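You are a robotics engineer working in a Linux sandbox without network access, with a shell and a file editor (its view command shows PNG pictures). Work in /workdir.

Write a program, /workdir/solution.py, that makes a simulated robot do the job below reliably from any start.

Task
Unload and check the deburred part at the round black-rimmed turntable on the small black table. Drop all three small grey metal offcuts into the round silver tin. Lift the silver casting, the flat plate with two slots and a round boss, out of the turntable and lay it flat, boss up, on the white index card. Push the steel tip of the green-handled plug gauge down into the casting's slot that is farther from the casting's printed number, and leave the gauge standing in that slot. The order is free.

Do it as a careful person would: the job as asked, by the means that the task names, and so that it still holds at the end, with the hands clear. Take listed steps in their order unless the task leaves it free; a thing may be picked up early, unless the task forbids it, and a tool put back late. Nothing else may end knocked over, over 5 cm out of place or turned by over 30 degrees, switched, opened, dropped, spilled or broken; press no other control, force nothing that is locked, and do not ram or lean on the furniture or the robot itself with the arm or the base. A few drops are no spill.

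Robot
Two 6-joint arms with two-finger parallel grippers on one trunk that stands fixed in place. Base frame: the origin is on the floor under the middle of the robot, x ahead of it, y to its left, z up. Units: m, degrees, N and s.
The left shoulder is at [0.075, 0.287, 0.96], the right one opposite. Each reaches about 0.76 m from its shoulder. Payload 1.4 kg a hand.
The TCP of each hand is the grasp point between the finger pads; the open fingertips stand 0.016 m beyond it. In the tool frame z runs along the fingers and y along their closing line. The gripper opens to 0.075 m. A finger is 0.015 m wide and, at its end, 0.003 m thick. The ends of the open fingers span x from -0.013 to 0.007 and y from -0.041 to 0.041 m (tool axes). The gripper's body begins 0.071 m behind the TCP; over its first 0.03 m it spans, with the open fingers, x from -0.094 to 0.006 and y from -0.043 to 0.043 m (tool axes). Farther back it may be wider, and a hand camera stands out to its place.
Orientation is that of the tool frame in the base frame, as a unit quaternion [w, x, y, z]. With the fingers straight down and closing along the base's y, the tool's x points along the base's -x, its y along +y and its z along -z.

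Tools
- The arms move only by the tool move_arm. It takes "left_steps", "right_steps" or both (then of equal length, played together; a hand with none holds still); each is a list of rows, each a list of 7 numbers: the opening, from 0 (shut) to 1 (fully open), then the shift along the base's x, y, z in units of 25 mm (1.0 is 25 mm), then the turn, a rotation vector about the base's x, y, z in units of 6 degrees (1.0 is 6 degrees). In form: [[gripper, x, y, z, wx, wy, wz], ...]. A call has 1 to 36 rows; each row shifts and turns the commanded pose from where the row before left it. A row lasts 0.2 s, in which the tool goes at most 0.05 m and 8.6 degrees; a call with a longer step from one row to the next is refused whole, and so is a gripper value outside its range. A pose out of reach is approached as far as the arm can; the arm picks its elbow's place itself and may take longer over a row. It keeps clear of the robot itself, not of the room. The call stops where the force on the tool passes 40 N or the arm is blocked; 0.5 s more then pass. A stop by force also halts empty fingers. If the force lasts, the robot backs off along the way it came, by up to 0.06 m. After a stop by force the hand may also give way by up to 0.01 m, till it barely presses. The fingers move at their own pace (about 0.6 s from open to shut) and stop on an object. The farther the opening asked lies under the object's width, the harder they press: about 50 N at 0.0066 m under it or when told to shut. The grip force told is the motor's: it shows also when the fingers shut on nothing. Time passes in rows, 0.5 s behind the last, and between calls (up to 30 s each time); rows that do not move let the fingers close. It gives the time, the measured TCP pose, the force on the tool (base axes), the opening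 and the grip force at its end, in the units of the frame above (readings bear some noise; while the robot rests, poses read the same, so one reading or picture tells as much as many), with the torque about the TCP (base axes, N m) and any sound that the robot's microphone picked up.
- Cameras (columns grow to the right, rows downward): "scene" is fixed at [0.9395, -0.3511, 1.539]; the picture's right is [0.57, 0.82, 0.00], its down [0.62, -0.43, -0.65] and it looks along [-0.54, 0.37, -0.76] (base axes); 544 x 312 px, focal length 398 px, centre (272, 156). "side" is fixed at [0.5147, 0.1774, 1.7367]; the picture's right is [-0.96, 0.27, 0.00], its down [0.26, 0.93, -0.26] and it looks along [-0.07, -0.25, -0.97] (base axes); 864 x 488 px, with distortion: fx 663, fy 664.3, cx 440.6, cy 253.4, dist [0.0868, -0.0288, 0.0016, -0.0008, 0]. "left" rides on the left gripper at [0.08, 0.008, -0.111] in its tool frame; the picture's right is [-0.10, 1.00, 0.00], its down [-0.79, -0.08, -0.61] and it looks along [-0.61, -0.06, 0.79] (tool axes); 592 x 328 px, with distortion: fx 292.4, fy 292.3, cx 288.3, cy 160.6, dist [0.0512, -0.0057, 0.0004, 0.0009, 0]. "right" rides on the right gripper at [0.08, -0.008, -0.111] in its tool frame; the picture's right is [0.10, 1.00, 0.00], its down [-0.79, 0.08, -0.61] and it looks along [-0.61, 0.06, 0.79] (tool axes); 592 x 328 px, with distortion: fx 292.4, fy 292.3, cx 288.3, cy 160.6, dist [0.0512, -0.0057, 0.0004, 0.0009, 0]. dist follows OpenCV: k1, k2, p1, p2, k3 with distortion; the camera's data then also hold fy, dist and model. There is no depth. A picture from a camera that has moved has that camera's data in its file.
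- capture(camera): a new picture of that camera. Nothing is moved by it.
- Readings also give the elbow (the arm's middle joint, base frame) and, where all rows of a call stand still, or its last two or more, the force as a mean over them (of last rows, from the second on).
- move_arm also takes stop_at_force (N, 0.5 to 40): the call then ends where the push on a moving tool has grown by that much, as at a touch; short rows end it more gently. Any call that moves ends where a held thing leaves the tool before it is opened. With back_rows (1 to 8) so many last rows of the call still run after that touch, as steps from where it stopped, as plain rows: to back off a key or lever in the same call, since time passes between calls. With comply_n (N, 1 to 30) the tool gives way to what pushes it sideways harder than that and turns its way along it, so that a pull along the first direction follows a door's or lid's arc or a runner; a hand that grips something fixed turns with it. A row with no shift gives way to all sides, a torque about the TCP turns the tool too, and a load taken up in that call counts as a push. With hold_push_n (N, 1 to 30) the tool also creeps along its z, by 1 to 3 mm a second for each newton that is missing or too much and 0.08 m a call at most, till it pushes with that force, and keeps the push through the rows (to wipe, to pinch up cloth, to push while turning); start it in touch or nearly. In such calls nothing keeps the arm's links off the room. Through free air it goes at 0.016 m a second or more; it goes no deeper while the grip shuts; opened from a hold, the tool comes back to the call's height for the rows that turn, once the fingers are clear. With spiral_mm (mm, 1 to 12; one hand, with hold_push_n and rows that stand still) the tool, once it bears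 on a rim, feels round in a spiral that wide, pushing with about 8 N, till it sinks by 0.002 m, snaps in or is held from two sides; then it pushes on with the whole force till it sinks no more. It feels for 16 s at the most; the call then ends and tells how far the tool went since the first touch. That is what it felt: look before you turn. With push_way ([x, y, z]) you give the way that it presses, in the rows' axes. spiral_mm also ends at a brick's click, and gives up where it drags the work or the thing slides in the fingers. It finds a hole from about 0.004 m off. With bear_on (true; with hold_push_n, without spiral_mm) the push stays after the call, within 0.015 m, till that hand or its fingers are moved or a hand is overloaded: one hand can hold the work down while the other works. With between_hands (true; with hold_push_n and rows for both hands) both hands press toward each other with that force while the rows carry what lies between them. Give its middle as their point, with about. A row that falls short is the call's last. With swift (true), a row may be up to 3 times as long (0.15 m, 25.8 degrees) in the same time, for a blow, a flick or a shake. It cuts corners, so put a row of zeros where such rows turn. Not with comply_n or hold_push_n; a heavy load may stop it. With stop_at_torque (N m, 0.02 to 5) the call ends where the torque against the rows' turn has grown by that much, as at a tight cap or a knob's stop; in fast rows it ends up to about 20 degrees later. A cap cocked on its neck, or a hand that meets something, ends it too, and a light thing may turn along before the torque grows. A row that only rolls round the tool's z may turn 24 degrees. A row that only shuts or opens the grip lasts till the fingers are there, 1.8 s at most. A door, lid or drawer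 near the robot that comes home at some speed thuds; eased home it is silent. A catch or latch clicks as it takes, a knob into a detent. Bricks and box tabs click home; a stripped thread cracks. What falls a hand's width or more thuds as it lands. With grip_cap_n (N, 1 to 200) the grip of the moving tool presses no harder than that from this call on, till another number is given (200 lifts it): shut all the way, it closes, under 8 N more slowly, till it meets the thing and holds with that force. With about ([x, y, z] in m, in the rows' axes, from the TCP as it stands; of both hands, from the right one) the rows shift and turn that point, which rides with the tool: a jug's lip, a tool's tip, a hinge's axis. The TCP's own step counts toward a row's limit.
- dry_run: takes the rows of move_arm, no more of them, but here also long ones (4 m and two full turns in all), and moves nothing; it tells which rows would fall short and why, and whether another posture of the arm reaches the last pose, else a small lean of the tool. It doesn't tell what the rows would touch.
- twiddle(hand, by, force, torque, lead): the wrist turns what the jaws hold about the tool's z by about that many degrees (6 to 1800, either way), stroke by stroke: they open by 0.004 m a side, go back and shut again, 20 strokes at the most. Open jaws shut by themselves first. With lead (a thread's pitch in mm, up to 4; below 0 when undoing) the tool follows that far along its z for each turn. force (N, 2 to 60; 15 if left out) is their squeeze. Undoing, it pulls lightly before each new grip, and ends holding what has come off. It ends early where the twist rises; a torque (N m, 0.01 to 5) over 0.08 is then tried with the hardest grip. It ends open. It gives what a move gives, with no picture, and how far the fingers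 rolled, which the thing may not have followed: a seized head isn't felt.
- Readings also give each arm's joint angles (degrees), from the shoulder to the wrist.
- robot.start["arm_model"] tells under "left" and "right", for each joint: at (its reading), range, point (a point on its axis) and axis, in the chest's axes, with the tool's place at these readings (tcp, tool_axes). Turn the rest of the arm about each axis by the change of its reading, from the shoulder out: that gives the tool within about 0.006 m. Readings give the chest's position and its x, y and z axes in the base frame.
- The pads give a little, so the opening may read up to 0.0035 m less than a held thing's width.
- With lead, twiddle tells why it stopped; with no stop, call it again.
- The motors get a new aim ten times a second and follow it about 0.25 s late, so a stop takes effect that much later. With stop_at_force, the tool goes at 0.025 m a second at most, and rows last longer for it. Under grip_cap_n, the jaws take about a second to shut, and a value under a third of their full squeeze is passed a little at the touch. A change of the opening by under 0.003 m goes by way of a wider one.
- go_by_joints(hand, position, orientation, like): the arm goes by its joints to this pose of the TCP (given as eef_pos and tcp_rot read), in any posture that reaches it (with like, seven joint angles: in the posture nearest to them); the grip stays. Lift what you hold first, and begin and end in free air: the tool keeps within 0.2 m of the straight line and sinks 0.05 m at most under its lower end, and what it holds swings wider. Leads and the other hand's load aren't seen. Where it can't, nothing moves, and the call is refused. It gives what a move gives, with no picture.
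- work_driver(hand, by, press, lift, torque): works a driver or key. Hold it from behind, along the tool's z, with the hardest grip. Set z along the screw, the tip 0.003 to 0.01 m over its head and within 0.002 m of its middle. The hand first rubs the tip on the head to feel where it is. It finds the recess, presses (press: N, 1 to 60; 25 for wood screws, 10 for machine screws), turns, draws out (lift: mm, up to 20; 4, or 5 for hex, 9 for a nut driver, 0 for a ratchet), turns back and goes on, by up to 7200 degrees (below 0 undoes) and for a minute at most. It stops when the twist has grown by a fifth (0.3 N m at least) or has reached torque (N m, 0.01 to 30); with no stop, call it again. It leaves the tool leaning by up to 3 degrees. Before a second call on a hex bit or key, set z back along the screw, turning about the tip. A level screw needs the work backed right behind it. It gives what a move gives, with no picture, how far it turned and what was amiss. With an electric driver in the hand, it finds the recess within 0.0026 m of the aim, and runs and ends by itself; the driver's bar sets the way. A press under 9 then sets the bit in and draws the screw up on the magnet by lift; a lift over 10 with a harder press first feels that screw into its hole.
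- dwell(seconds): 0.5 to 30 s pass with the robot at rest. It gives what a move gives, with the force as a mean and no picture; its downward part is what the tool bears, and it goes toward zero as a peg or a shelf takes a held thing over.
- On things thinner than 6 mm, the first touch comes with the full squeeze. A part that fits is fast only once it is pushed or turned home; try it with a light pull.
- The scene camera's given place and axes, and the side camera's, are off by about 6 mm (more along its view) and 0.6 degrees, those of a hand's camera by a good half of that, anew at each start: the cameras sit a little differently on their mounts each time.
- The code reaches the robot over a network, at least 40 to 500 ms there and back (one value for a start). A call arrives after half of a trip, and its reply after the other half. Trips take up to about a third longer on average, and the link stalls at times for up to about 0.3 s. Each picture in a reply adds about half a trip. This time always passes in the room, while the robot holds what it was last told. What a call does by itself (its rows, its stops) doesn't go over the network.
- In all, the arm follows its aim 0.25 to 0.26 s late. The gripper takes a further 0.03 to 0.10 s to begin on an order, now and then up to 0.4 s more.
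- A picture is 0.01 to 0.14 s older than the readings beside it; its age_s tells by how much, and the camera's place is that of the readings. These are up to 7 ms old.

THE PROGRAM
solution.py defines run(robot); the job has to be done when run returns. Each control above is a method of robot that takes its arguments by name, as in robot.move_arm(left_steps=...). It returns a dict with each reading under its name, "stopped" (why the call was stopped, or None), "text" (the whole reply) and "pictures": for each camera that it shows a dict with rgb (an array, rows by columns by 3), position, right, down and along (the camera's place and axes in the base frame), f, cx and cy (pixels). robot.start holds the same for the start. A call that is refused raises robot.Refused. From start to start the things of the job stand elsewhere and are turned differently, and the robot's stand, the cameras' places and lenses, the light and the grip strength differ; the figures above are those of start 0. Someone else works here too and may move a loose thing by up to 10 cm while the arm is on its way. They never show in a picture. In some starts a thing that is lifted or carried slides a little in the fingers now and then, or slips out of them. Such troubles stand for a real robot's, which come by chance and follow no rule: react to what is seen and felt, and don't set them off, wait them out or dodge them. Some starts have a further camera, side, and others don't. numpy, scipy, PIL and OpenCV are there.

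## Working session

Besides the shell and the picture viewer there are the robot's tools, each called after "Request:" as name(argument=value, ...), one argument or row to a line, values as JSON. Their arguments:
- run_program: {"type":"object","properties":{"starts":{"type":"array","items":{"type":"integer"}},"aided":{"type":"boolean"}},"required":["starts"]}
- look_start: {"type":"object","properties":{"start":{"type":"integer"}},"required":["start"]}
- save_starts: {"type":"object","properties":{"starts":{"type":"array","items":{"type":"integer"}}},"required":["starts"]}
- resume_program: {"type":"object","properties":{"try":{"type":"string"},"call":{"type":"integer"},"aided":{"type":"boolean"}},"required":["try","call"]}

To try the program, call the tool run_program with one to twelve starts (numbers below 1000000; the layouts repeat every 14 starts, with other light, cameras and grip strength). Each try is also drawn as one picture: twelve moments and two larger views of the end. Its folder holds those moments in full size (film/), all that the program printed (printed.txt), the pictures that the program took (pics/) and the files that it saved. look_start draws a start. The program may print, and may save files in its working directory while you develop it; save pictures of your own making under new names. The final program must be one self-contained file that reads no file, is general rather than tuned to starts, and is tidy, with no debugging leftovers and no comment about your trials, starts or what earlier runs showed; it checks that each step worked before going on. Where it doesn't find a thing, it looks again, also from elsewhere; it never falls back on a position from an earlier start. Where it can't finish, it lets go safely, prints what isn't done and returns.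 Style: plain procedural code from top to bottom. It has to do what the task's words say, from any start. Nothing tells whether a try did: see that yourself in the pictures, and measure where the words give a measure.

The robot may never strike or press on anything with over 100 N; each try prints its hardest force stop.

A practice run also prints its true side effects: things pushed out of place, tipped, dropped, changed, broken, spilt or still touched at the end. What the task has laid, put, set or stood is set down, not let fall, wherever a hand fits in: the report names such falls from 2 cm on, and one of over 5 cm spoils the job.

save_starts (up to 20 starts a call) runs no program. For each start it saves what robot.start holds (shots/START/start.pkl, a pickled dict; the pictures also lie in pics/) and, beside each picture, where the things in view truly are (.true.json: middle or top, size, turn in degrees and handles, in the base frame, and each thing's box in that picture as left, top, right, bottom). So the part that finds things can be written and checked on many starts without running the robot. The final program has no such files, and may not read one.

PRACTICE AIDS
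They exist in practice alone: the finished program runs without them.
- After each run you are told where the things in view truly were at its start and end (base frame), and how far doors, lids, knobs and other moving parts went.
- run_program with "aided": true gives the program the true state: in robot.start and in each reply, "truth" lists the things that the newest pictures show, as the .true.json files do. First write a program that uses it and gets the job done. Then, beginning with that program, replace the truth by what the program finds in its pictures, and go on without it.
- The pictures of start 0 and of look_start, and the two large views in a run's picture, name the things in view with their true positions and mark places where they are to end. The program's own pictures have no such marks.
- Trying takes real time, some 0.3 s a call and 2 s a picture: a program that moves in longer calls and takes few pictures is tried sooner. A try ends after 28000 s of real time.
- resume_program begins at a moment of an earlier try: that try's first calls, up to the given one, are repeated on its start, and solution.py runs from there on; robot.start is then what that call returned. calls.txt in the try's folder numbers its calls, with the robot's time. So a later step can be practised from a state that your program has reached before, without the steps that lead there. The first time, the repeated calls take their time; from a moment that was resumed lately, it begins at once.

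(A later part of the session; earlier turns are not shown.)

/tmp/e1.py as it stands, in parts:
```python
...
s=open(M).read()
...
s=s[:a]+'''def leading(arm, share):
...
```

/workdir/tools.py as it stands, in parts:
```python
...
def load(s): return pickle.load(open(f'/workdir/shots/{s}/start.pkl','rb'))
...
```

Request:
run_program(
  starts=[44,46,47,50,53,56,57,59,62,63,65,66],
  aided=false,
)

```text
start 44: the program ran to its end; ended at 516 s after 225 calls; force stops 0; side effects: none; picture: runs/031_start44/film.png
truly, at the start (base frame, m): sprue offcut middle [0.473, -0.191, 0.744], turned -135.0 degrees; offcut tin middle [0.463, -0.018, 0.765], turned -135.0 degrees; sprue offcut middle [0.461, -0.157, 0.744], turned -147.0 degrees; sprue offcut middle [0.465, 0.092, 0.744], turned 174.0 degrees; finished casting middle [0.619, 0.065, 0.819], turned -135.0 degrees; index card middle [0.54, -0.134, 0.741], turned -85.0 degrees; plug gauge middle [0.488, -0.251, 0.747], turned -85.0 degrees; deburred slot top [0.623, 0.098, 0.797], turned -135.0 degrees; black turntable middle [0.62, 0.066, 0.763], turned to -0.0 degrees (shut 0.0, open 360.0)
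truly, at the end (base frame, m): sprue offcut middle [0.461, -0.038, 0.748], turned -98.0 degrees; offcut tin middle [0.463, -0.018, 0.765], turned -135.0 degrees; sprue offcut middle [0.449, -0.016, 0.753], turned -148.0 degrees; sprue offcut middle [0.466, -0.019, 0.748], turned 163.0 degrees; finished casting middle [0.541, -0.136, 0.765], turned -105.0 degrees; index card middle [0.54, -0.134, 0.741], turned -85.0 degrees; plug gauge middle [0.528, -0.106, 0.785], turned 114.0 degrees; deburred slot top [0.528, -0.107, 0.742], turned -105.0 degrees; black turntable middle [0.62, 0.066, 0.763], turned to 0.0 degrees (shut 0.0, open 360.0)
truly, parts that move: black turntable turns from 0 (shut) to 360 (open) degrees: -0 at the start, -0 to -0 on the way, 0 at the end
Done: the offcuts are in the tin, the casting is on the card, the gauge stands in its slot.

start 46: the program ran to its end; ended at 516 s after 251 calls; force stops 0; side effects: none; picture: runs/031_start46/film.png
truly, at the start (base frame, m): sprue offcut middle [0.46, -0.194, 0.744], turned -73.0 degrees; offcut tin middle [0.463, -0.018, 0.765], turned -135.0 degrees; sprue offcut middle [0.475, -0.133, 0.744], turned 76.0 degrees; sprue offcut middle [0.484, 0.12, 0.744], turned 103.0 degrees; finished casting middle [0.619, 0.065, 0.819], turned -135.0 degrees; index card middle [0.54, -0.134, 0.741], turned -85.0 degrees; plug gauge middle [0.488, -0.251, 0.747], turned -85.0 degrees; deburred slot top [0.623, 0.098, 0.797], turned -135.0 degrees; black turntable middle [0.62, 0.066, 0.763], turned to -0.0 degrees (shut 0.0, open 360.0); console emergency stop button middle [0.354, 0.495, 1.13], slid to 0.0 (shut 0.0, open 0.006)
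truly, at the end (base frame, m): sprue offcut middle [0.458, -0.035, 0.752], turned -94.0 degrees; offcut tin middle [0.463, -0.018, 0.765], turned -135.0 degrees; sprue offcut middle [0.461, -0.01, 0.756], turned 24.0 degrees; sprue offcut middle [0.463, -0.019, 0.748], turned 134.0 degrees; finished casting middle [0.543, -0.135, 0.765], turned -106.0 degrees; index card middle [0.54, -0.134, 0.741], turned -85.0 degrees; plug gauge middle [0.531, -0.101, 0.785], turned 119.0 degrees; deburred slot top [0.53, -0.106, 0.742], turned -106.0 degrees; console emergency stop button middle [0.354, 0.495, 1.13], slid to 0.0 (shut 0.0, open 0.006); black turntable middle [0.62, 0.066, 0.763], turned to 0.0 degrees (shut 0.0, open 360.0)
truly, parts that move: black turntable turns from 0 (shut) to 360 (open) degrees: -0 at the start, -0 to -0 on the way, 0 at the end; console emergency stop button slides from 0 (shut) to 6 (open) mm: 0 at the start, 0 to 0 on the way, 0 at the end
Done: the offcuts are in the tin, the casting is on the card, the gauge stands in its slot.

start 47: the program ran to its end; ended at 543 s after 274 calls; force stops 0; side effects: none; picture: runs/031_start47/film.png
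truly, at the start (base frame, m): sprue offcut middle [0.509, -0.156, 0.744], turned -135.0 degrees; offcut tin middle [0.499, 0.018, 0.765], turned -135.0 degrees; sprue offcut middle [0.603, -0.178, 0.744], turned -116.0 degrees; sprue offcut middle [0.514, 0.126, 0.744], turned -150.0 degrees; finished casting middle [0.654, 0.1, 0.819], turned -135.0 degrees; index card middle [0.585, -0.055, 0.741], turned -117.0 degrees; plug gauge middle [0.523, -0.216, 0.747], turned -85.0 degrees; deburred slot top [0.659, 0.133, 0.797], turned -135.0 degrees; black turntable middle [0.656, 0.101, 0.763], turned to -0.0 degrees (shut 0.0, open 360.0)
truly, at the end (base frame, m): sprue offcut middle [0.514, 0.033, 0.748], turned -152.0 degrees; offcut tin middle [0.499, 0.018, 0.765], turned -135.0 degrees; sprue offcut middle [0.486, -0.004, 0.748], turned 101.0 degrees; sprue offcut middle [0.501, 0.017, 0.748], turned 158.0 degrees; finished casting middle [0.574, -0.08, 0.765], turned -106.0 degrees; index card middle [0.586, -0.055, 0.741], turned -117.0 degrees; plug gauge middle [0.562, -0.05, 0.785], turned 114.0 degrees; deburred slot top [0.562, -0.051, 0.742], turned -106.0 degrees
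truly, parts that move: black turntable turns from 0 (shut) to 360 (open) degrees: -0 at the start, -0 to -0 on the way, 0 at the end; console emergency stop button slides from 0 (shut) to 6 (open) mm: 0 at the start, 0 to 0 on the way, 0 at the end
Done: the offcuts are in the tin, the casting is on the card, the gauge stands in its slot.

start 50: the program ran to its end; ended at 415 s after 222 calls; force stops 0; side effects: none; picture: runs/031_start50/film.png
truly, at the start (base frame, m): sprue offcut middle [0.546, 0.017, 0.744], turned -125.0 degrees; offcut tin middle [0.498, 0.088, 0.765], turned -135.0 degrees; sprue offcut middle [0.497, -0.072, 0.744], turned 58.0 degrees; sprue offcut middle [0.523, 0.2, 0.744], turned 179.0 degrees; finished casting middle [0.654, 0.171, 0.819], turned -135.0 degrees; index card middle [0.624, -0.024, 0.741], turned 102.0 degrees; plug gauge middle [0.523, -0.145, 0.747], turned -85.0 degrees; deburred slot top [0.659, 0.204, 0.797], turned -135.0 degrees; black turntable middle [0.656, 0.172, 0.763], turned to -0.0 degrees (shut 0.0, open 360.0)
truly, at the end (base frame, m): sprue offcut middle [0.507, 0.078, 0.751], turned -155.0 degrees; offcut tin middle [0.498, 0.088, 0.765], turned -135.0 degrees; sprue offcut middle [0.482, 0.075, 0.748], turned 47.0 degrees; sprue offcut middle [0.495, 0.091, 0.748], turned 151.0 degrees; finished casting middle [0.601, -0.026, 0.765], turned -84.0 degrees; index card middle [0.623, -0.024, 0.741], turned 103.0 degrees; plug gauge middle [0.578, 0.0, 0.785], turned 123.0 degrees; deburred slot top [0.579, -0.003, 0.742], turned -84.0 degrees
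truly, parts that move: black turntable turns from 0 (shut) to 360 (open) degrees: -0 at the start, -0 to -0 on the way, -0 at the end
Done: the offcuts are in the tin, the casting is on the card, the gauge stands in its slot.

start 53: the program ran to its end; ended at 518 s after 262 calls; force stops 0; side effects: none; picture: runs/031_start53/film.png
truly, at the start (base frame, m): sprue offcut middle [0.509, -0.227, 0.744], turned -135.0 degrees; offcut tin middle [0.499, -0.053, 0.765], turned -135.0 degrees; sprue offcut middle [0.637, -0.214, 0.744], turned -41.0 degrees; sprue offcut middle [0.523, 0.051, 0.744], turned 134.0 degrees; finished casting middle [0.654, 0.029, 0.819], turned -135.0 degrees; index card middle [0.59, -0.16, 0.741], turned -126.0 degrees; plug gauge middle [0.523, -0.287, 0.747], turned -85.0 degrees; deburred slot top [0.659, 0.062, 0.797], turned -135.0 degrees; console emergency stop button middle [0.389, 0.46, 1.13], slid to 0.0 (shut 0.0, open 0.006)
truly, at the end (base frame, m): sprue offcut middle [0.508, -0.078, 0.748], turned -153.0 degrees; offcut tin middle [0.499, -0.053, 0.765], turned -135.0 degrees; sprue offcut middle [0.499, -0.052, 0.748], turned 25.0 degrees; sprue offcut middle [0.487, -0.036, 0.748], turned 137.0 degrees; finished casting middle [0.568, -0.164, 0.765], turned -115.0 degrees; index card middle [0.59, -0.16, 0.741], turned -126.0 degrees; plug gauge middle [0.561, -0.13, 0.785], turned 108.0 degrees; deburred slot top [0.56, -0.132, 0.742], turned -115.0 degrees; console emergency stop button middle [0.389, 0.46, 1.13], slid to 0.0 (shut 0.0, open 0.006)
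truly, parts that move: console emergency stop button slides from 0 (shut) to 6 (open) mm: 0 at the start, 0 to 0 on the way, 0 at the end; black turntable turns from 0 (shut) to 360 (open) degrees: -0 at the start, -0 to -0 on the way, 0 at the end
Done: the offcuts are in the tin, the casting is on the card, the gauge stands in its slot.

start 56: the program ran to its end; ended at 456 s after 233 calls; force stops 0; side effects: none; picture: runs/031_start56/film.png
truly, at the start (base frame, m): sprue offcut middle [0.509, -0.227, 0.744], turned -135.0 degrees; offcut tin middle [0.499, -0.053, 0.765], turned -135.0 degrees; sprue offcut middle [0.512, -0.181, 0.744], turned -115.0 degrees; sprue offcut middle [0.507, 0.11, 0.744], turned 6.0 degrees; finished casting middle [0.654, 0.03, 0.819], turned -135.0 degrees; index card middle [0.575, -0.169, 0.741], turned -85.0 degrees; plug gauge middle [0.523, -0.286, 0.747], turned -85.0 degrees; deburred slot top [0.659, 0.062, 0.797], turned -135.0 degrees; console emergency stop button middle [0.389, 0.46, 1.13], slid to 0.0 (shut 0.0, open 0.006)
truly, at the end (base frame, m): sprue offcut middle [0.524, -0.049, 0.75], turned -178.0 degrees; offcut tin middle [0.499, -0.053, 0.765], turned -135.0 degrees; sprue offcut middle [0.49, -0.053, 0.756], turned 158.0 degrees; sprue offcut middle [0.502, -0.051, 0.748], turned -20.0 degrees; finished casting middle [0.571, -0.163, 0.765], turned -110.0 degrees; index card middle [0.575, -0.169, 0.741], turned -85.0 degrees; plug gauge middle [0.56, -0.133, 0.785], turned 112.0 degrees; deburred slot top [0.56, -0.132, 0.742], turned -110.0 degrees; console emergency stop button middle [0.389, 0.46, 1.13], slid to 0.0 (shut 0.0, open 0.006)
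truly, parts that move: console emergency stop button slides from 0 (shut) to 6 (open) mm: 0 at the start, 0 to 0 on the way, 0 at the end; black turntable turns from 0 (shut) to 360 (open) degrees: -0 at the start, -0 to -0 on the way, 0 at the end
Done: the offcuts are in the tin, the casting is on the card, the gauge stands in its slot.

start 57: the program ran to its end; ended at 430 s after 241 calls; force stops 0; side effects: none; picture: runs/031_start57/film.png
truly, at the start (base frame, m): sprue offcut middle [0.534, -0.11, 0.744], turned 133.0 degrees; offcut tin middle [0.534, 0.053, 0.765], turned -135.0 degrees; sprue offcut middle [0.522, -0.042, 0.744], turned 114.0 degrees; sprue offcut middle [0.558, 0.197, 0.744], turned -105.0 degrees; finished casting middle [0.69, 0.136, 0.819], turned -135.0 degrees; index card middle [0.624, -0.062, 0.741], turned 63.0 degrees; plug gauge middle [0.559, -0.18, 0.747], turned -85.0 degrees; deburred slot top [0.694, 0.168, 0.797], turned -135.0 degrees
truly, at the end (base frame, m): sprue offcut middle [0.519, 0.042, 0.748], turned -145.0 degrees; offcut tin middle [0.534, 0.053, 0.765], turned -135.0 degrees; sprue offcut middle [0.559, 0.057, 0.748], turned 10.0 degrees; sprue offcut middle [0.537, 0.054, 0.748], turned -53.0 degrees; finished casting middle [0.62, -0.062, 0.765], turned -95.0 degrees; index card middle [0.624, -0.061, 0.741], turned 63.0 degrees; plug gauge middle [0.603, -0.038, 0.785], turned 116.0 degrees; deburred slot top [0.603, -0.036, 0.742], turned -95.0 degrees
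truly, parts that move: black turntable turns from 0 (shut) to 360 (open) degrees: -0 at the start, -0 to -0 on the way, -0 at the end; console emergency stop button slides from 0 (shut) to 6 (open) mm: 0 at the start, 0 to 0 on the way, 0 at the end
Done: the offcuts are in the tin, the casting is on the card, the gauge stands in its slot.

start 59: the program ran to its end; ended at 438 s after 233 calls; force stops 0; side effects: none; picture: runs/031_start59/film.png
truly, at the start (base frame, m): sprue offcut middle [0.465, -0.104, 0.744], turned 121.0 degrees; offcut tin middle [0.463, 0.053, 0.765], turned -135.0 degrees; sprue offcut middle [0.522, 0.011, 0.744], turned 132.0 degrees; sprue offcut middle [0.532, 0.206, 0.744], turned 116.0 degrees; finished casting middle [0.619, 0.136, 0.819], turned -135.0 degrees; index card middle [0.54, -0.063, 0.741], turned -85.0 degrees; plug gauge middle [0.488, -0.18, 0.747], turned -85.0 degrees; deburred slot top [0.623, 0.168, 0.797], turned -135.0 degrees; black turntable middle [0.62, 0.136, 0.763], turned to -0.0 degrees (shut 0.0, open 360.0)
truly, at the end (base frame, m): sprue offcut middle [0.478, 0.074, 0.748], turned 41.0 degrees; offcut tin middle [0.463, 0.053, 0.765], turned -135.0 degrees; sprue offcut middle [0.441, 0.05, 0.753], turned 84.0 degrees; sprue offcut middle [0.463, 0.052, 0.748], turned 131.0 degrees; finished casting middle [0.541, -0.062, 0.765], turned -105.0 degrees; index card middle [0.541, -0.063, 0.741], turned -85.0 degrees; plug gauge middle [0.528, -0.034, 0.785], turned 123.0 degrees; deburred slot top [0.529, -0.032, 0.742], turned -105.0 degrees; black turntable middle [0.62, 0.136, 0.763], turned to 0.0 degrees (shut 0.0, open 360.0)
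truly, parts that move: black turntable turns from 0 (shut) to 360 (open) degrees: -0 at the start, -0 to -0 on the way, 0 at the end
Done: the offcuts are in the tin, the casting is on the card, the gauge stands in its slot.

start 62: the program ran to its end; ended at 471 s after 242 calls; force stops 0; side effects: none; picture: runs/031_start62/film.png
truly, at the start (base frame, m): sprue offcut middle [0.544, -0.191, 0.744], turned -135.0 degrees; offcut tin middle [0.534, -0.018, 0.765], turned -135.0 degrees; sprue offcut middle [0.541, -0.147, 0.744], turned 29.0 degrees; sprue offcut middle [0.542, 0.105, 0.744], turned 92.0 degrees; finished casting middle [0.69, 0.065, 0.819], turned -135.0 degrees; index card middle [0.61, -0.134, 0.741], turned -85.0 degrees; plug gauge middle [0.559, -0.251, 0.747], turned -85.0 degrees; deburred slot top [0.694, 0.098, 0.797], turned -135.0 degrees; black turntable middle [0.691, 0.066, 0.763], turned to -0.0 degrees (shut 0.0, open 360.0)
truly, at the end (base frame, m): sprue offcut middle [0.518, -0.022, 0.751], turned 177.0 degrees; offcut tin middle [0.534, -0.018, 0.765], turned -135.0 degrees; sprue offcut middle [0.556, -0.019, 0.752], turned -33.0 degrees; sprue offcut middle [0.537, -0.014, 0.748], turned 174.0 degrees; finished casting middle [0.61, -0.127, 0.765], turned -111.0 degrees; index card middle [0.611, -0.133, 0.741], turned -85.0 degrees; plug gauge middle [0.602, -0.093, 0.785], turned 94.0 degrees; deburred slot top [0.6, -0.096, 0.742], turned -111.0 degrees
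truly, parts that move: black turntable turns from 0 (shut) to 360 (open) degrees: -0 at the start, -0 to -0 on the way, 0 at the end
Done: the offcuts are in the tin, the casting is on the card, the gauge stands in its slot.

start 63: the program ran to its end; ended at 500 s after 241 calls; force stops 0; side effects: none; picture: runs/031_start63/film.png
truly, at the start (base frame, m): sprue offcut middle [0.53, -0.113, 0.744], turned 150.0 degrees; offcut tin middle [0.534, 0.053, 0.765], turned -135.0 degrees; sprue offcut middle [0.544, -0.054, 0.744], turned -15.0 degrees; sprue offcut middle [0.589, 0.2, 0.744], turned -77.0 degrees; finished casting middle [0.69, 0.136, 0.819], turned -135.0 degrees; index card middle [0.61, -0.063, 0.741], turned -85.0 degrees; plug gauge middle [0.559, -0.18, 0.747], turned -85.0 degrees; deburred slot top [0.694, 0.168, 0.797], turned -135.0 degrees
truly, at the end (base frame, m): sprue offcut middle [0.521, 0.071, 0.75], turned -124.0 degrees; offcut tin middle [0.534, 0.053, 0.765], turned -135.0 degrees; sprue offcut middle [0.551, 0.069, 0.748], turned -99.0 degrees; sprue offcut middle [0.54, 0.046, 0.748], turned 153.0 degrees; finished casting middle [0.611, -0.063, 0.765], turned -105.0 degrees; index card middle [0.61, -0.063, 0.741], turned -85.0 degrees; plug gauge middle [0.597, -0.034, 0.785], turned 119.0 degrees; deburred slot top [0.598, -0.034, 0.742], turned -105.0 degrees
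truly, parts that move: black turntable turns from 0 (shut) to 360 (open) degrees: -0 at the start, -0 to -0 on the way, -0 at the end
Done: the offcuts are in the tin, the casting is on the card, the gauge stands in its slot.

start 65: the program ran to its end; ended at 508 s after 236 calls; force stops 0; side effects: none; picture: runs/031_start65/film.png
truly, at the start (base frame, m): sprue offcut middle [0.468, -0.102, 0.744], turned 135.0 degrees; offcut tin middle [0.428, 0.018, 0.765], turned -135.0 degrees; sprue offcut middle [0.521, -0.154, 0.744], turned 71.0 degrees; sprue offcut middle [0.413, 0.126, 0.744], turned 2.0 degrees; finished casting middle [0.584, 0.1, 0.819], turned -135.0 degrees; index card middle [0.531, -0.064, 0.741], turned -61.0 degrees; plug gauge middle [0.453, -0.216, 0.747], turned -85.0 degrees; deburred slot top [0.588, 0.133, 0.797], turned -135.0 degrees; black turntable middle [0.585, 0.101, 0.763], turned to -0.0 degrees (shut 0.0, open 360.0)
truly, at the end (base frame, m): sprue offcut middle [0.428, -0.002, 0.748], turned -159.0 degrees; offcut tin middle [0.428, 0.018, 0.765], turned -135.0 degrees; sprue offcut middle [0.422, 0.021, 0.756], turned 36.0 degrees; sprue offcut middle [0.426, 0.019, 0.748], turned -38.0 degrees; finished casting middle [0.523, -0.082, 0.765], turned -92.0 degrees; index card middle [0.531, -0.064, 0.741], turned -61.0 degrees; plug gauge middle [0.504, -0.056, 0.785], turned 122.0 degrees; deburred slot top [0.504, -0.057, 0.742], turned -92.0 degrees; black turntable middle [0.585, 0.101, 0.763], turned to 0.0 degrees (shut 0.0, open 360.0)
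truly, parts that move: black turntable turns from 0 (shut) to 360 (open) degrees: -0 at the start, -0 to -0 on the way, 0 at the end
Done: the offcuts are in the tin, the casting is on the card, the gauge stands in its slot.

start 66: the program ran to its end; ended at 640 s after 295 calls; force stops 0; side effects: none; picture: runs/031_start66/film.png
truly, at the start (base frame, m): sprue offcut middle [0.491, -0.082, 0.744], turned 38.0 degrees; offcut tin middle [0.498, 0.088, 0.765], turned -135.0 degrees; sprue offcut middle [0.519, -0.011, 0.744], turned 43.0 degrees; sprue offcut middle [0.465, 0.224, 0.744], turned 157.0 degrees; finished casting middle [0.654, 0.171, 0.819], turned -135.0 degrees; index card middle [0.575, -0.027, 0.741], turned -85.0 degrees; plug gauge middle [0.523, -0.145, 0.747], turned -85.0 degrees; deburred slot top [0.659, 0.204, 0.797], turned -135.0 degrees; black turntable middle [0.656, 0.172, 0.763], turned to -0.0 degrees (shut 0.0, open 360.0)
truly, at the end (base frame, m): sprue offcut middle [0.479, 0.073, 0.748], turned 45.0 degrees; offcut tin middle [0.498, 0.088, 0.765], turned -135.0 degrees; sprue offcut middle [0.523, 0.099, 0.748], turned 24.0 degrees; sprue offcut middle [0.502, 0.085, 0.748], turned -121.0 degrees; finished casting middle [0.58, -0.025, 0.765], turned -106.0 degrees; index card middle [0.575, -0.027, 0.741], turned -85.0 degrees; plug gauge middle [0.569, 0.009, 0.785], turned -120.0 degrees; deburred slot top [0.568, 0.005, 0.742], turned -106.0 degrees
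truly, parts that move: black turntable turns from 0 (shut) to 360 (open) degrees: -0 at the start, -0 to -0 on the way, -0 at the end; console emergency stop button slides from 0 (shut) to 6 (open) mm: 0 at the start, 0 to 0 on the way, 0 at the end
Done: the offcuts are in the tin, the casting is on the card, the gauge stands in its slot.
```

View /workdir/runs/031_start66/film.png

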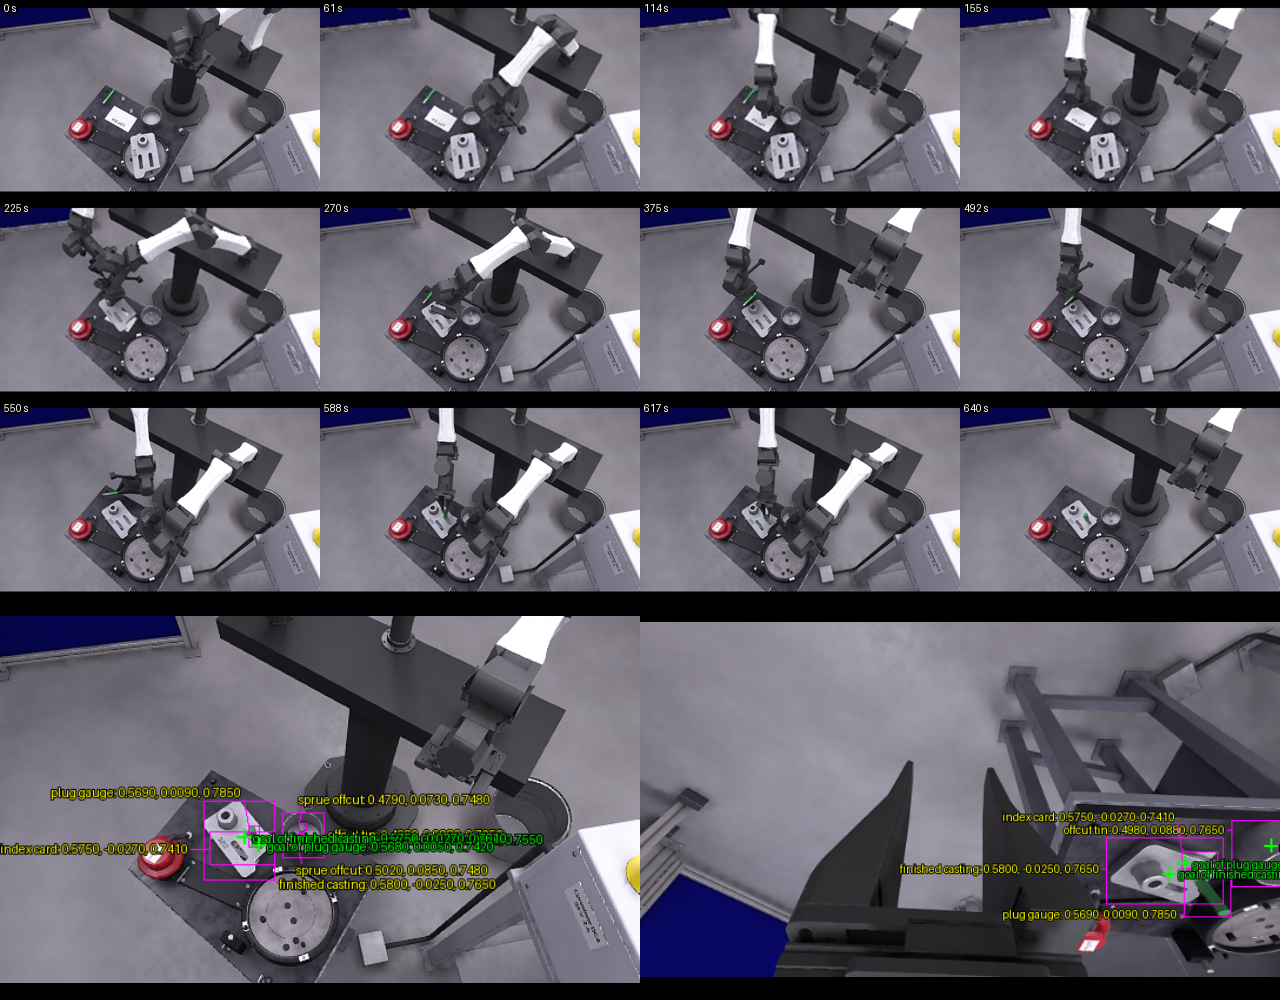

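```bash
cd /workdir && ls runs/031_start66 runs/031_start66/film && ls runs/031_start66/pics | tail -8 && head -c 1500 runs/031_start66/calls.txt; cat ev.sh
```

```text
runs/031_start66:
calls.txt
film
film.png
pics
printed.txt
solution.py

runs/031_start66/film:
00_0s.png
01_61s.png
02_114s.png
03_155s.png
04_225s.png
05_270s.png
06_375s.png
07_492s.png
08_550s.png
09_588s.png
10_617s.png
11_640s.png
319_scene.json
319_scene.png
320_side.json
320_side.png
323_scene.json
323_scene.png
324_side.json
324_side.png
1 19.1 s move_arm
2 25.8 s move_arm
3 26.0 s capture
4 30.6 s move_arm
5 30.9 s capture
6 38.9 s move_arm
7 44.7 s move_arm
8 44.9 s capture
9 46.2 s capture
10 46.5 s capture
11 61.0 s move_arm
12 62.1 s move_arm
13 62.3 s capture
14 63.8 s capture
15 64.2 s capture
16 66.6 s move_arm
17 66.8 s capture
18 69.7 s move_arm
19 71.6 s move_arm
20 74.0 s move_arm
21 83.8 s move_arm
22 84.0 s capture
23 88.5 s move_arm
24 89.5 s move_arm
25 91.9 s move_arm
26 97.7 s move_arm
27 105.0 s move_arm
28 106.7 s move_arm
29 106.8 s capture
30 108.1 s capture
31 108.4 s capture
32 110.9 s move_arm
33 111.1 s capture
34 114.1 s move_arm
35 115.3 s move_arm
36 116.4 s move_arm
37 117.5 s move_arm
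38 118.4 s move_arm
39 119.6 s move_arm
40 120.7 s move_arm
41 121.8 s move_arm
42 124.2 s move_arm
43 129.7 s move_arm
44 131.3 s move_arm
45 131.6 s capture
46 135.6 s move_arm
47 137.5 s move_arm
48 139.9 s move_arm
49 143.8 s move_arm
50 145.0 s move_arm
51 145.2 s capture
52 146.2 s capture
53 146.6 s capture
54 148.9 s move_arm
55 150.2 s move_arm
56 151.6 s move_arm
57 151.8 s capture
58 154.6 s move_arm
59 155.7 s move_arm
60 158.1 s move_arm
61 163.4 s move_arm
62 163.6 s capture
63 167.2 s move_arm
64 168.3 s move_arm
65 170.2 s move_arm
66 187.1 s move_arm
67 189.0 s move_arm
68 194.2 s move_arm
69 195.3 s move_arm
70 195.5 s capture
71 196.7 s capture
72 197.0 s capture
73 199.6 s move_arm
74 200.9 s move_arm
75 201.2 s capture
76 204.6 s move_arm
77 205.8 s move_arm
78 207.4 s move_arm#!/bin/bash
# ev.sh RUN [starts] -> unusual events
for d in runs/$(printf %03d $1)_start${2:-*}; do echo "== $d $(tail -1 $d/dbg.txt | cut -c1-80)"; grep -E "!!|False|MISSING|MOVED|NOT REG|PUT BACK|>> survey|Error|None$" $d/dbg.txt | grep -v "leave ->" | tail -n +2 | sed 's/  */ /g' | cut -c1-${W:-150} | head -${N:-14}; done
```

```bash
cd /workdir && cat > t43.py <<'E'
import sys,glob,json,cv2,numpy as np
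run=sys.argv[1]; tiles=[]
for d in sorted(glob.glob(f'runs/{run}_start*'),key=lambda s:int(s.split('start')[1])):
    fs=sorted(glob.glob(d+'/pics/*_side.png')) or sorted(glob.glob(d+'/pics/*_scene.png'))
    f=fs[-1]; im=cv2.imread(f); hsv=cv2.cvtColor(im,cv2.COLOR_BGR2HSV)
    j=json.load(open(f[:-4]+'.json'))
    m=((hsv[...,0]>45)&(hsv[...,0]<85)&(hsv[...,1]>90)&(hsv[...,2]>40)).astype(np.uint8)
    n,l,st,c=cv2.connectedComponentsWithStats(m)
    k=1+np.argmax(st[1:,4]) if n>1 else 0
    x,y=c[k]; r=95 if 'side' in f else 60
    t=cv2.getRectSubPix(im,(2*r,2*r),(float(x),float(y))); t=cv2.resize(t,(400,400),interpolation=cv2.INTER_CUBIC)
    cv2.putText(t,d.split('start')[1],(5,20),0,.7,(0,255,255),2); tiles.append(t)
while len(tiles)%4: tiles.append(tiles[0]*0)
cv2.imwrite('v/ends.png',np.vstack([np.hstack(tiles[i:i+4]) for i in range(0,len(tiles),4)]))
E
python3 t43.py 031; ls runs/031_start66/pics/*_side.png | wc -l; cat runs/031_start66/pics/320_side.json | head -c 900
```

```text
31
{"position": [0.4273, -0.1558, 1.8338], "right": [0.98, -0.199, 0.0], "down": [-0.1946, -0.9582, -0.2096], "along": [0.0417, 0.2054, -0.9778], "f": 614.8, "cx": 440.6, "cy": 253.4, "fy": 616.1, "dist": [0.0868, -0.0288, 0.0016, -0.0008, 0], "model": "radial", "age_s": 0.057}
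```

View /workdir/v/ends.png

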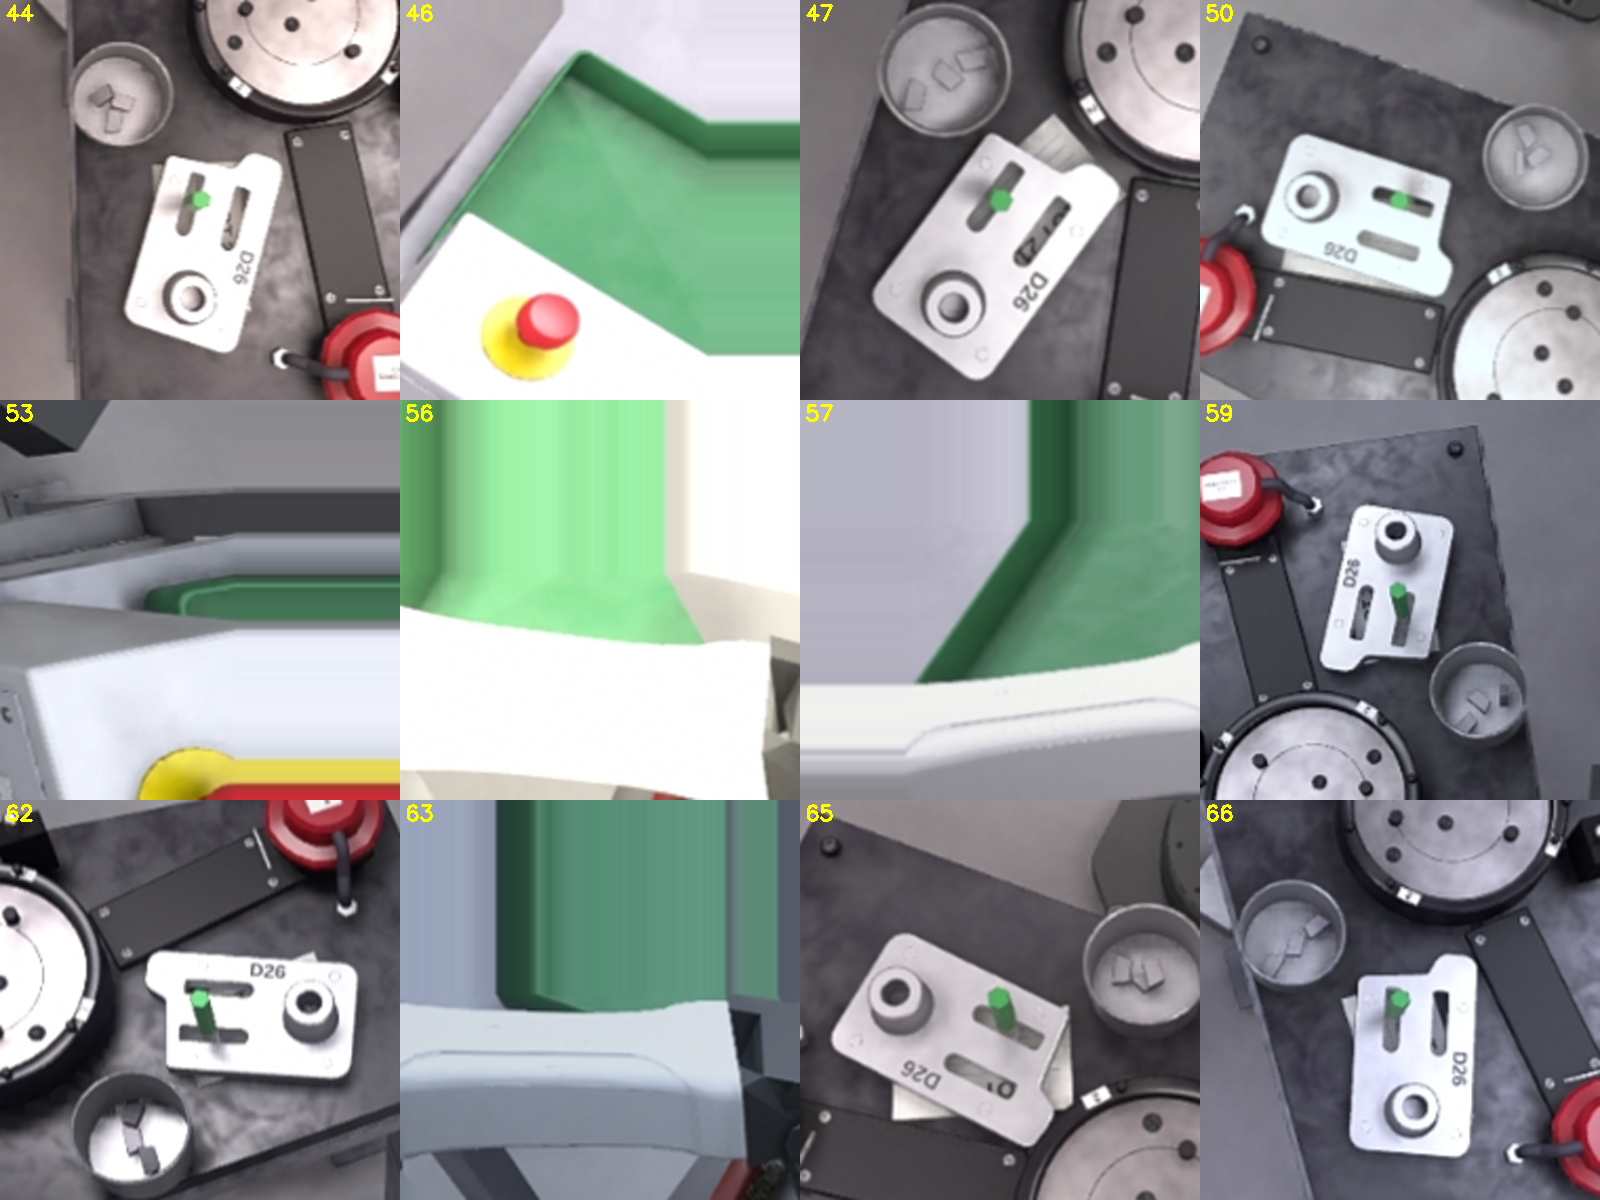

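```bash
cd /workdir && cat > t43.py <<'E'
import sys,glob,json,cv2,numpy as np
run=sys.argv[1]; tiles=[]
for a in sys.argv[2:]:
    s,x,y=a.split(','); d=f'runs/{run}_start{s}'
    fs=sorted(glob.glob(d+'/pics/*_side.png')) or sorted(glob.glob(d+'/pics/*_scene.png'))
    f=fs[-1]; im=cv2.imread(f); j=json.load(open(f[:-4]+'.json'))
    p=np.array([float(x),float(y),.76])-j['position']; z=p@j['along']
    u,v=j['cx']+j['f']*(p@j['right'])/z,j['cy']+j['f']*(p@j['down'])/z
    r=int(.17*j['f']/z)
    t=cv2.resize(cv2.getRectSubPix(im,(2*r,2*r),(float(u),float(v))),(400,400),interpolation=cv2.INTER_CUBIC)
    cv2.putText(t,s,(5,20),0,.7,(0,255,255),2); tiles.append(t)
while len(tiles)%3: tiles.append(tiles[0]*0)
cv2.imwrite('v/ends.png',np.vstack([np.hstack(tiles[i:i+3]) for i in range(0,len(tiles),3)]))
E
python3 t43.py 031 46,.53,-.1 53,.56,-.13 56,.56,-.13 57,.6,-.03 63,.6,-.03
cat > t44.py <<'E'
import sys,glob,json,cv2,numpy as np
run,s,x,y=sys.argv[1:5]; d=f'runs/{run}_start{s}'; tiles=[]
fs=sorted(glob.glob(d+'/pics/*_side.png')) or sorted(glob.glob(d+'/pics/*_scene.png'))
for f in fs:
    im=cv2.imread(f); j=json.load(open(f[:-4]+'.json'))
    p=np.array([float(x),float(y),.76])-j['position']; z=p@j['along']
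    u,v=j['cx']+j['f']*(p@j['right'])/z,j['cy']+j['f']*(p@j['down'])/z
    r=int(.25*j['f']/z)
    t=cv2.resize(cv2.getRectSubPix(im,(2*r,2*r),(float(u),float(v))),(200,200),interpolation=cv2.INTER_AREA)
    cv2.putText(t,f.split('/')[-1][:3],(5,15),0,.5,(0,255,255),1); tiles.append(t)
while len(tiles)%8: tiles.append(tiles[0]*0)
cv2.imwrite('v/seq.png',np.vstack([np.hstack(tiles[i:i+8]) for i in range(0,len(tiles),8)]))
E
python3 t44.py 031 66 .56 -.03
```

```text
(no output)
```

View /workdir/v/ends.png

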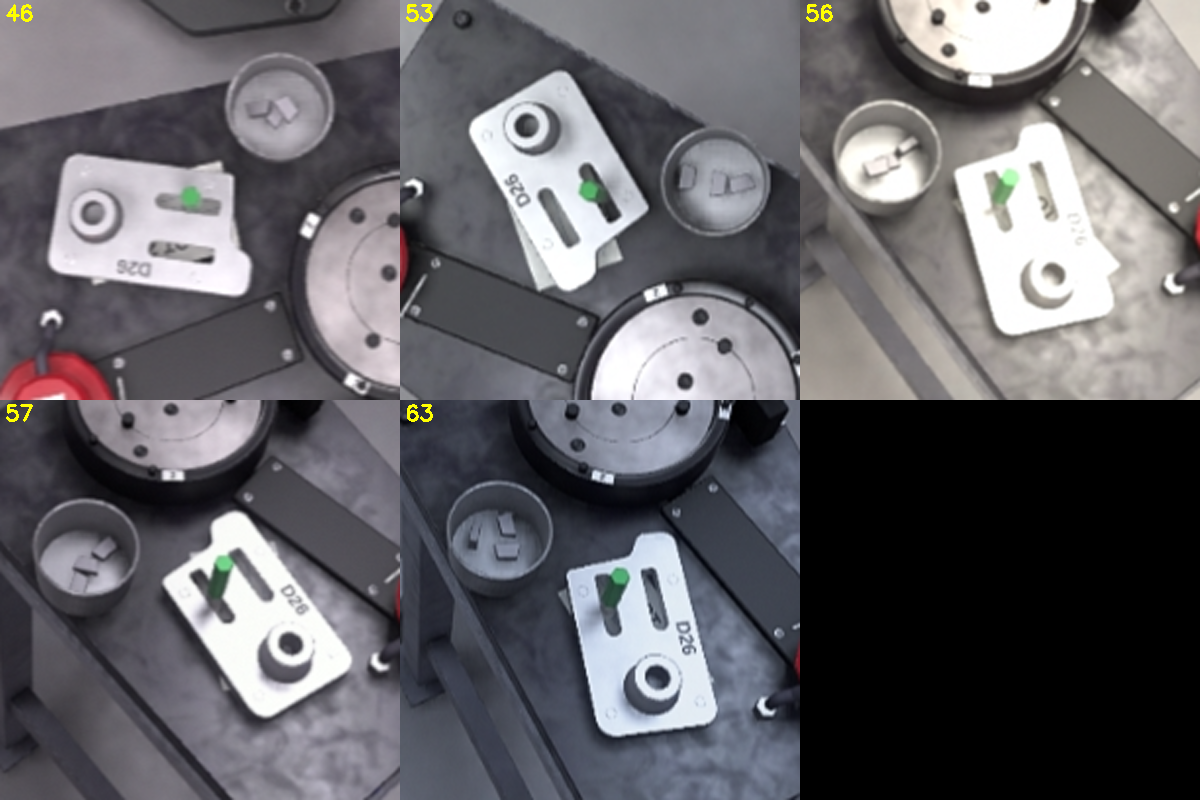

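View /workdir/v/seq.png

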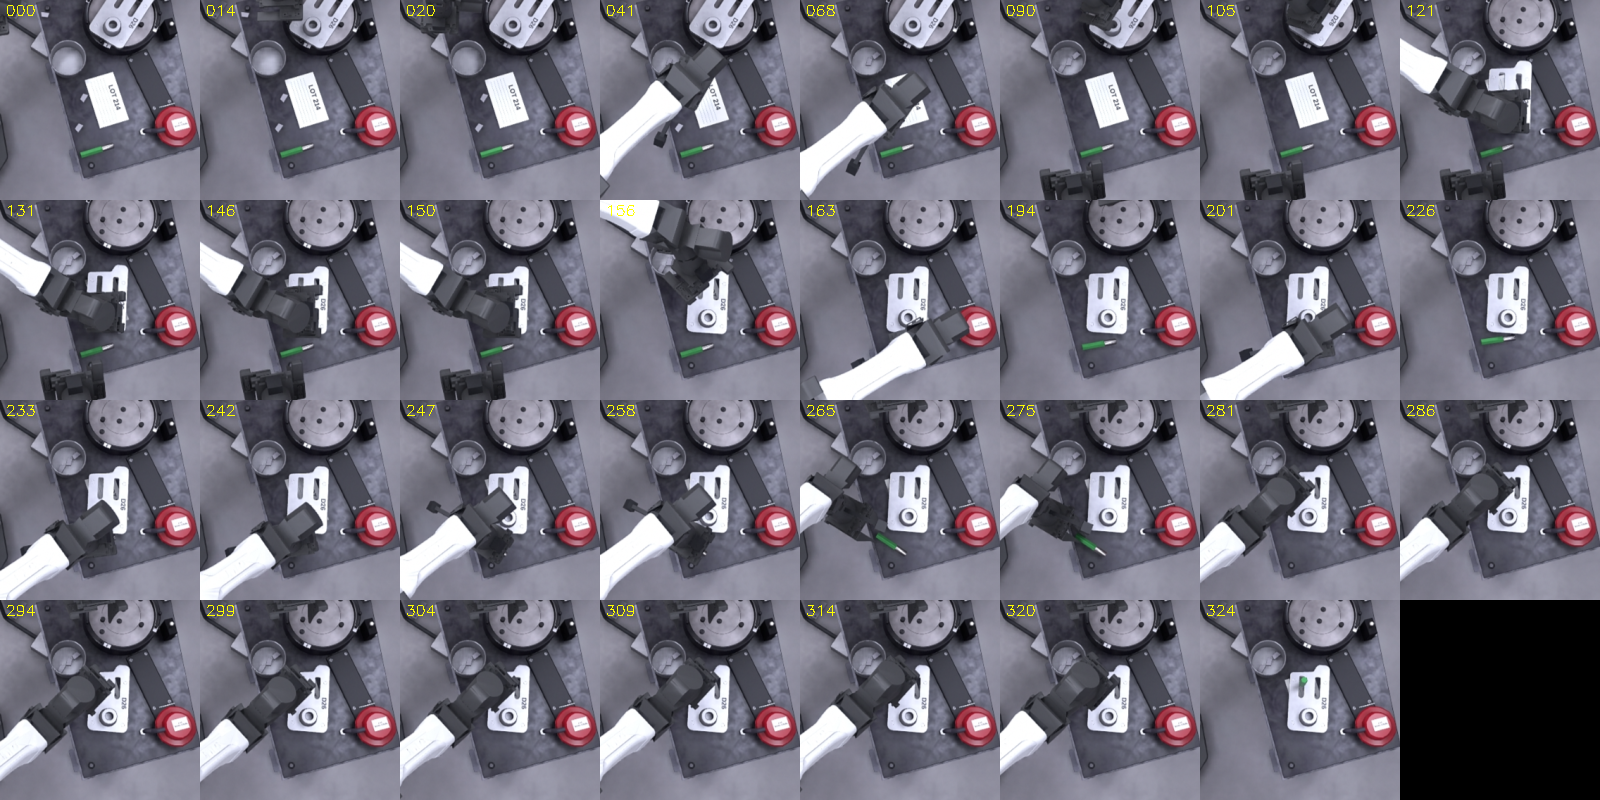

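```bash
cd /workdir && cat > t45.py <<'E'
import sys,glob,json,cv2,numpy as np
run,s,lo,hi=sys.argv[1:5]; d=f'runs/{run}_start{s}'; tiles=[]
for f in sorted(glob.glob(d+'/pics/*.png')):
    n=f.split('/')[-1]
    if int(lo)<=int(n[:3])<=int(hi) and any(c in n for c in sys.argv[5:]):
        t=cv2.resize(cv2.imread(f),(266,148),interpolation=cv2.INTER_AREA); cv2.putText(t,n[:-4],(5,15),0,.5,(0,255,255),1); tiles.append(t)
while len(tiles)%6: tiles.append(tiles[0]*0)
cv2.imwrite('v/seq.png',np.vstack([np.hstack(tiles[i:i+6]) for i in range(0,len(tiles),6)]))
E
python3 t45.py 031 66 160 215 right; for d in runs/031*; do echo $d $(ls $d/pics/*_scene.png | wc -l) $(ls $d/pics/*_side.png 2>/dev/null| wc -l) $(grep -c move_arm $d/calls.txt) $(grep -v -E "move_arm|capture" $d/calls.txt | wc -l); done
```

```text
runs/031_start44 27 27 97 28
runs/031_start46 29 29 108 31
runs/031_start47 30 30 120 39
runs/031_start50 27 27 89 33
runs/031_start53 29 29 112 38
runs/031_start56 28 28 98 31
runs/031_start57 27 27 109 32
runs/031_start59 27 27 97 36
runs/031_start62 29 29 107 28
runs/031_start63 29 29 104 29
runs/031_start65 29 29 99 31
runs/031_start66 31 31 141 32
```

View /workdir/v/seq.png

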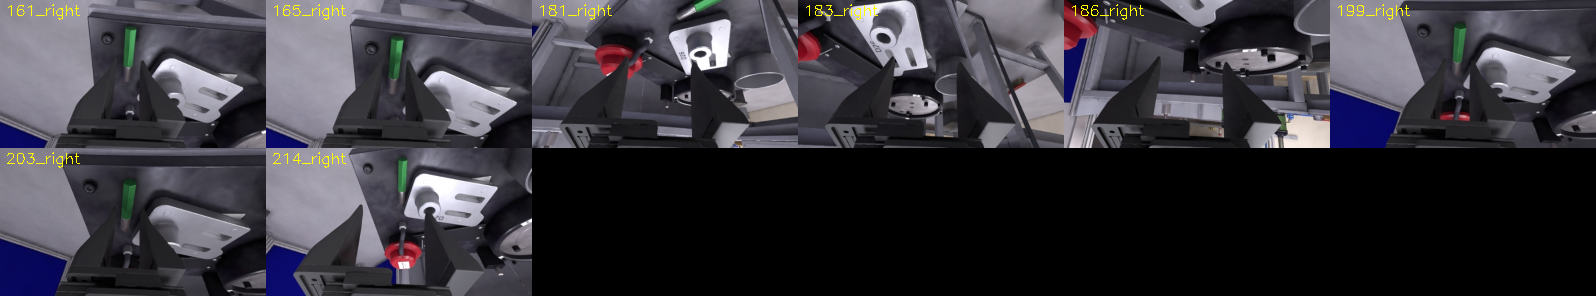

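```bash
cd /workdir && sed -n 128,160p runs/031_start66/calls.txt | tr '\n' ';'; echo; sed -n 172,200p runs/031_start66/calls.txt | tr '\n' ';'; echo; grep -n -B3 -A12 "fallen" src/3_motion.py src/4_look.py | head -120
```

```text
128 258.1 s capture;129 258.4 s capture;130 263.6 s move_arm;131 267.6 s move_arm;132 268.8 s move_arm;133 269.0 s capture;134 270.2 s capture;135 270.5 s capture;136 280.4 s move_arm;137 287.6 s move_arm;138 288.9 s move_arm;139 289.1 s capture;140 290.6 s capture;141 290.9 s capture;142 293.1 s move_arm;143 293.3 s capture;144 296.3 s move_arm;145 297.4 s move_arm;146 298.6 s move_arm;147 299.7 s move_arm;148 300.8 s move_arm;149 301.9 s move_arm;150 303.0 s move_arm;151 304.1 s move_arm;152 306.1 s move_arm;153 307.6 s move_arm;154 309.0 s move_arm;155 309.9 s go_by_joints;156 313.3 s move_arm;157 314.6 s move_arm;158 314.8 s capture;159 318.4 s move_arm;160 318.6 s capture;
172 373.9 s move_arm;173 374.1 s capture;174 375.4 s capture;175 375.7 s capture;176 377.7 s move_arm;177 377.9 s capture;178 380.9 s move_arm;179 382.1 s move_arm;180 383.2 s move_arm;181 385.1 s move_arm;182 386.7 s move_arm;183 387.8 s move_arm;184 388.7 s go_by_joints;185 399.1 s move_arm;186 400.9 s move_arm;187 401.1 s capture;188 405.4 s move_arm;189 405.6 s capture;190 416.1 s move_arm;191 416.4 s capture;192 425.0 s move_arm;193 430.3 s move_arm;194 430.5 s capture;195 434.6 s move_arm;196 434.8 s capture;197 435.9 s capture;198 436.3 s capture;199 472.2 s move_arm;200 477.3 s move_arm;
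src/3_motion.py-147-        arm.update(read=pose(reply[side + "_eef_pos"], Rotation.from_quat([x, y, z, w]).as_matrix()),
src/3_motion.py-148-                   width=reply[side + "_gripper_width"], posture=list(reply[side + "_joint angles"]))
src/3_motion.py-149-        if arm["held"] and arm["width"] < GRIP_WIDTHS[arm["held"]["kind"]][0]:
src/3_motion.py:150:            arm["held"]["fallen"] = True
src/3_motion.py-151-            arm.update(held=None, load=0)
src/3_motion.py-152-        if arm["held"]:
src/3_motion.py-153-            arm["held"]["T"] = true_pose(arm) @ arm["grip"]
src/3_motion.py-154-
src/3_motion.py-155-
src/3_motion.py-156-def leading(arm, share):
src/3_motion.py-157-    """The command that bears a share of the load's weight with the hand where it is."""
src/3_motion.py-158-    joints = joints_for(arm, arm["read"])
src/3_motion.py-159-    return link_frames(arm, joints + arm["bias"] - share * sag(arm, joints))[-1]
src/3_motion.py-160-
src/3_motion.py-161-
src/3_motion.py-162-def go_by_joints(robot, arm, aim):
--
src/4_look.py-292-    views += fixed_views(cell)
src/4_look.py-293-    for kind in ("casting", "tin", "card", "gauge"):
src/4_look.py-294-        thing = one(cell, kind)
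src/4_look.py:295:        lost = not thing or thing.pop("fallen", False)
src/4_look.py-296-        if lost or not (is_held(cell, thing) or confirm(cell, thing, views, freedom(thing))):
src/4_look.py-297-            find_again(cell, kind, views, odd=number > 0)
src/4_look.py-298-    find_offcuts(cell, views, odd=number > 0)
src/4_look.py-299-
src/4_look.py-300-
src/4_look.py-301-def is_known(cell, *kinds):
src/4_look.py-302-    return all(one(cell, kind) and one(cell, kind)["sure"] for kind in kinds)
src/4_look.py-303-
src/4_look.py-304-
src/4_look.py-305-def look_for(cell, *kinds):
src/4_look.py-306-    """Survey the table, twice if need be, until the places of some kinds of things are sure."""
src/4_look.py-307-    for _ in range(2):
```

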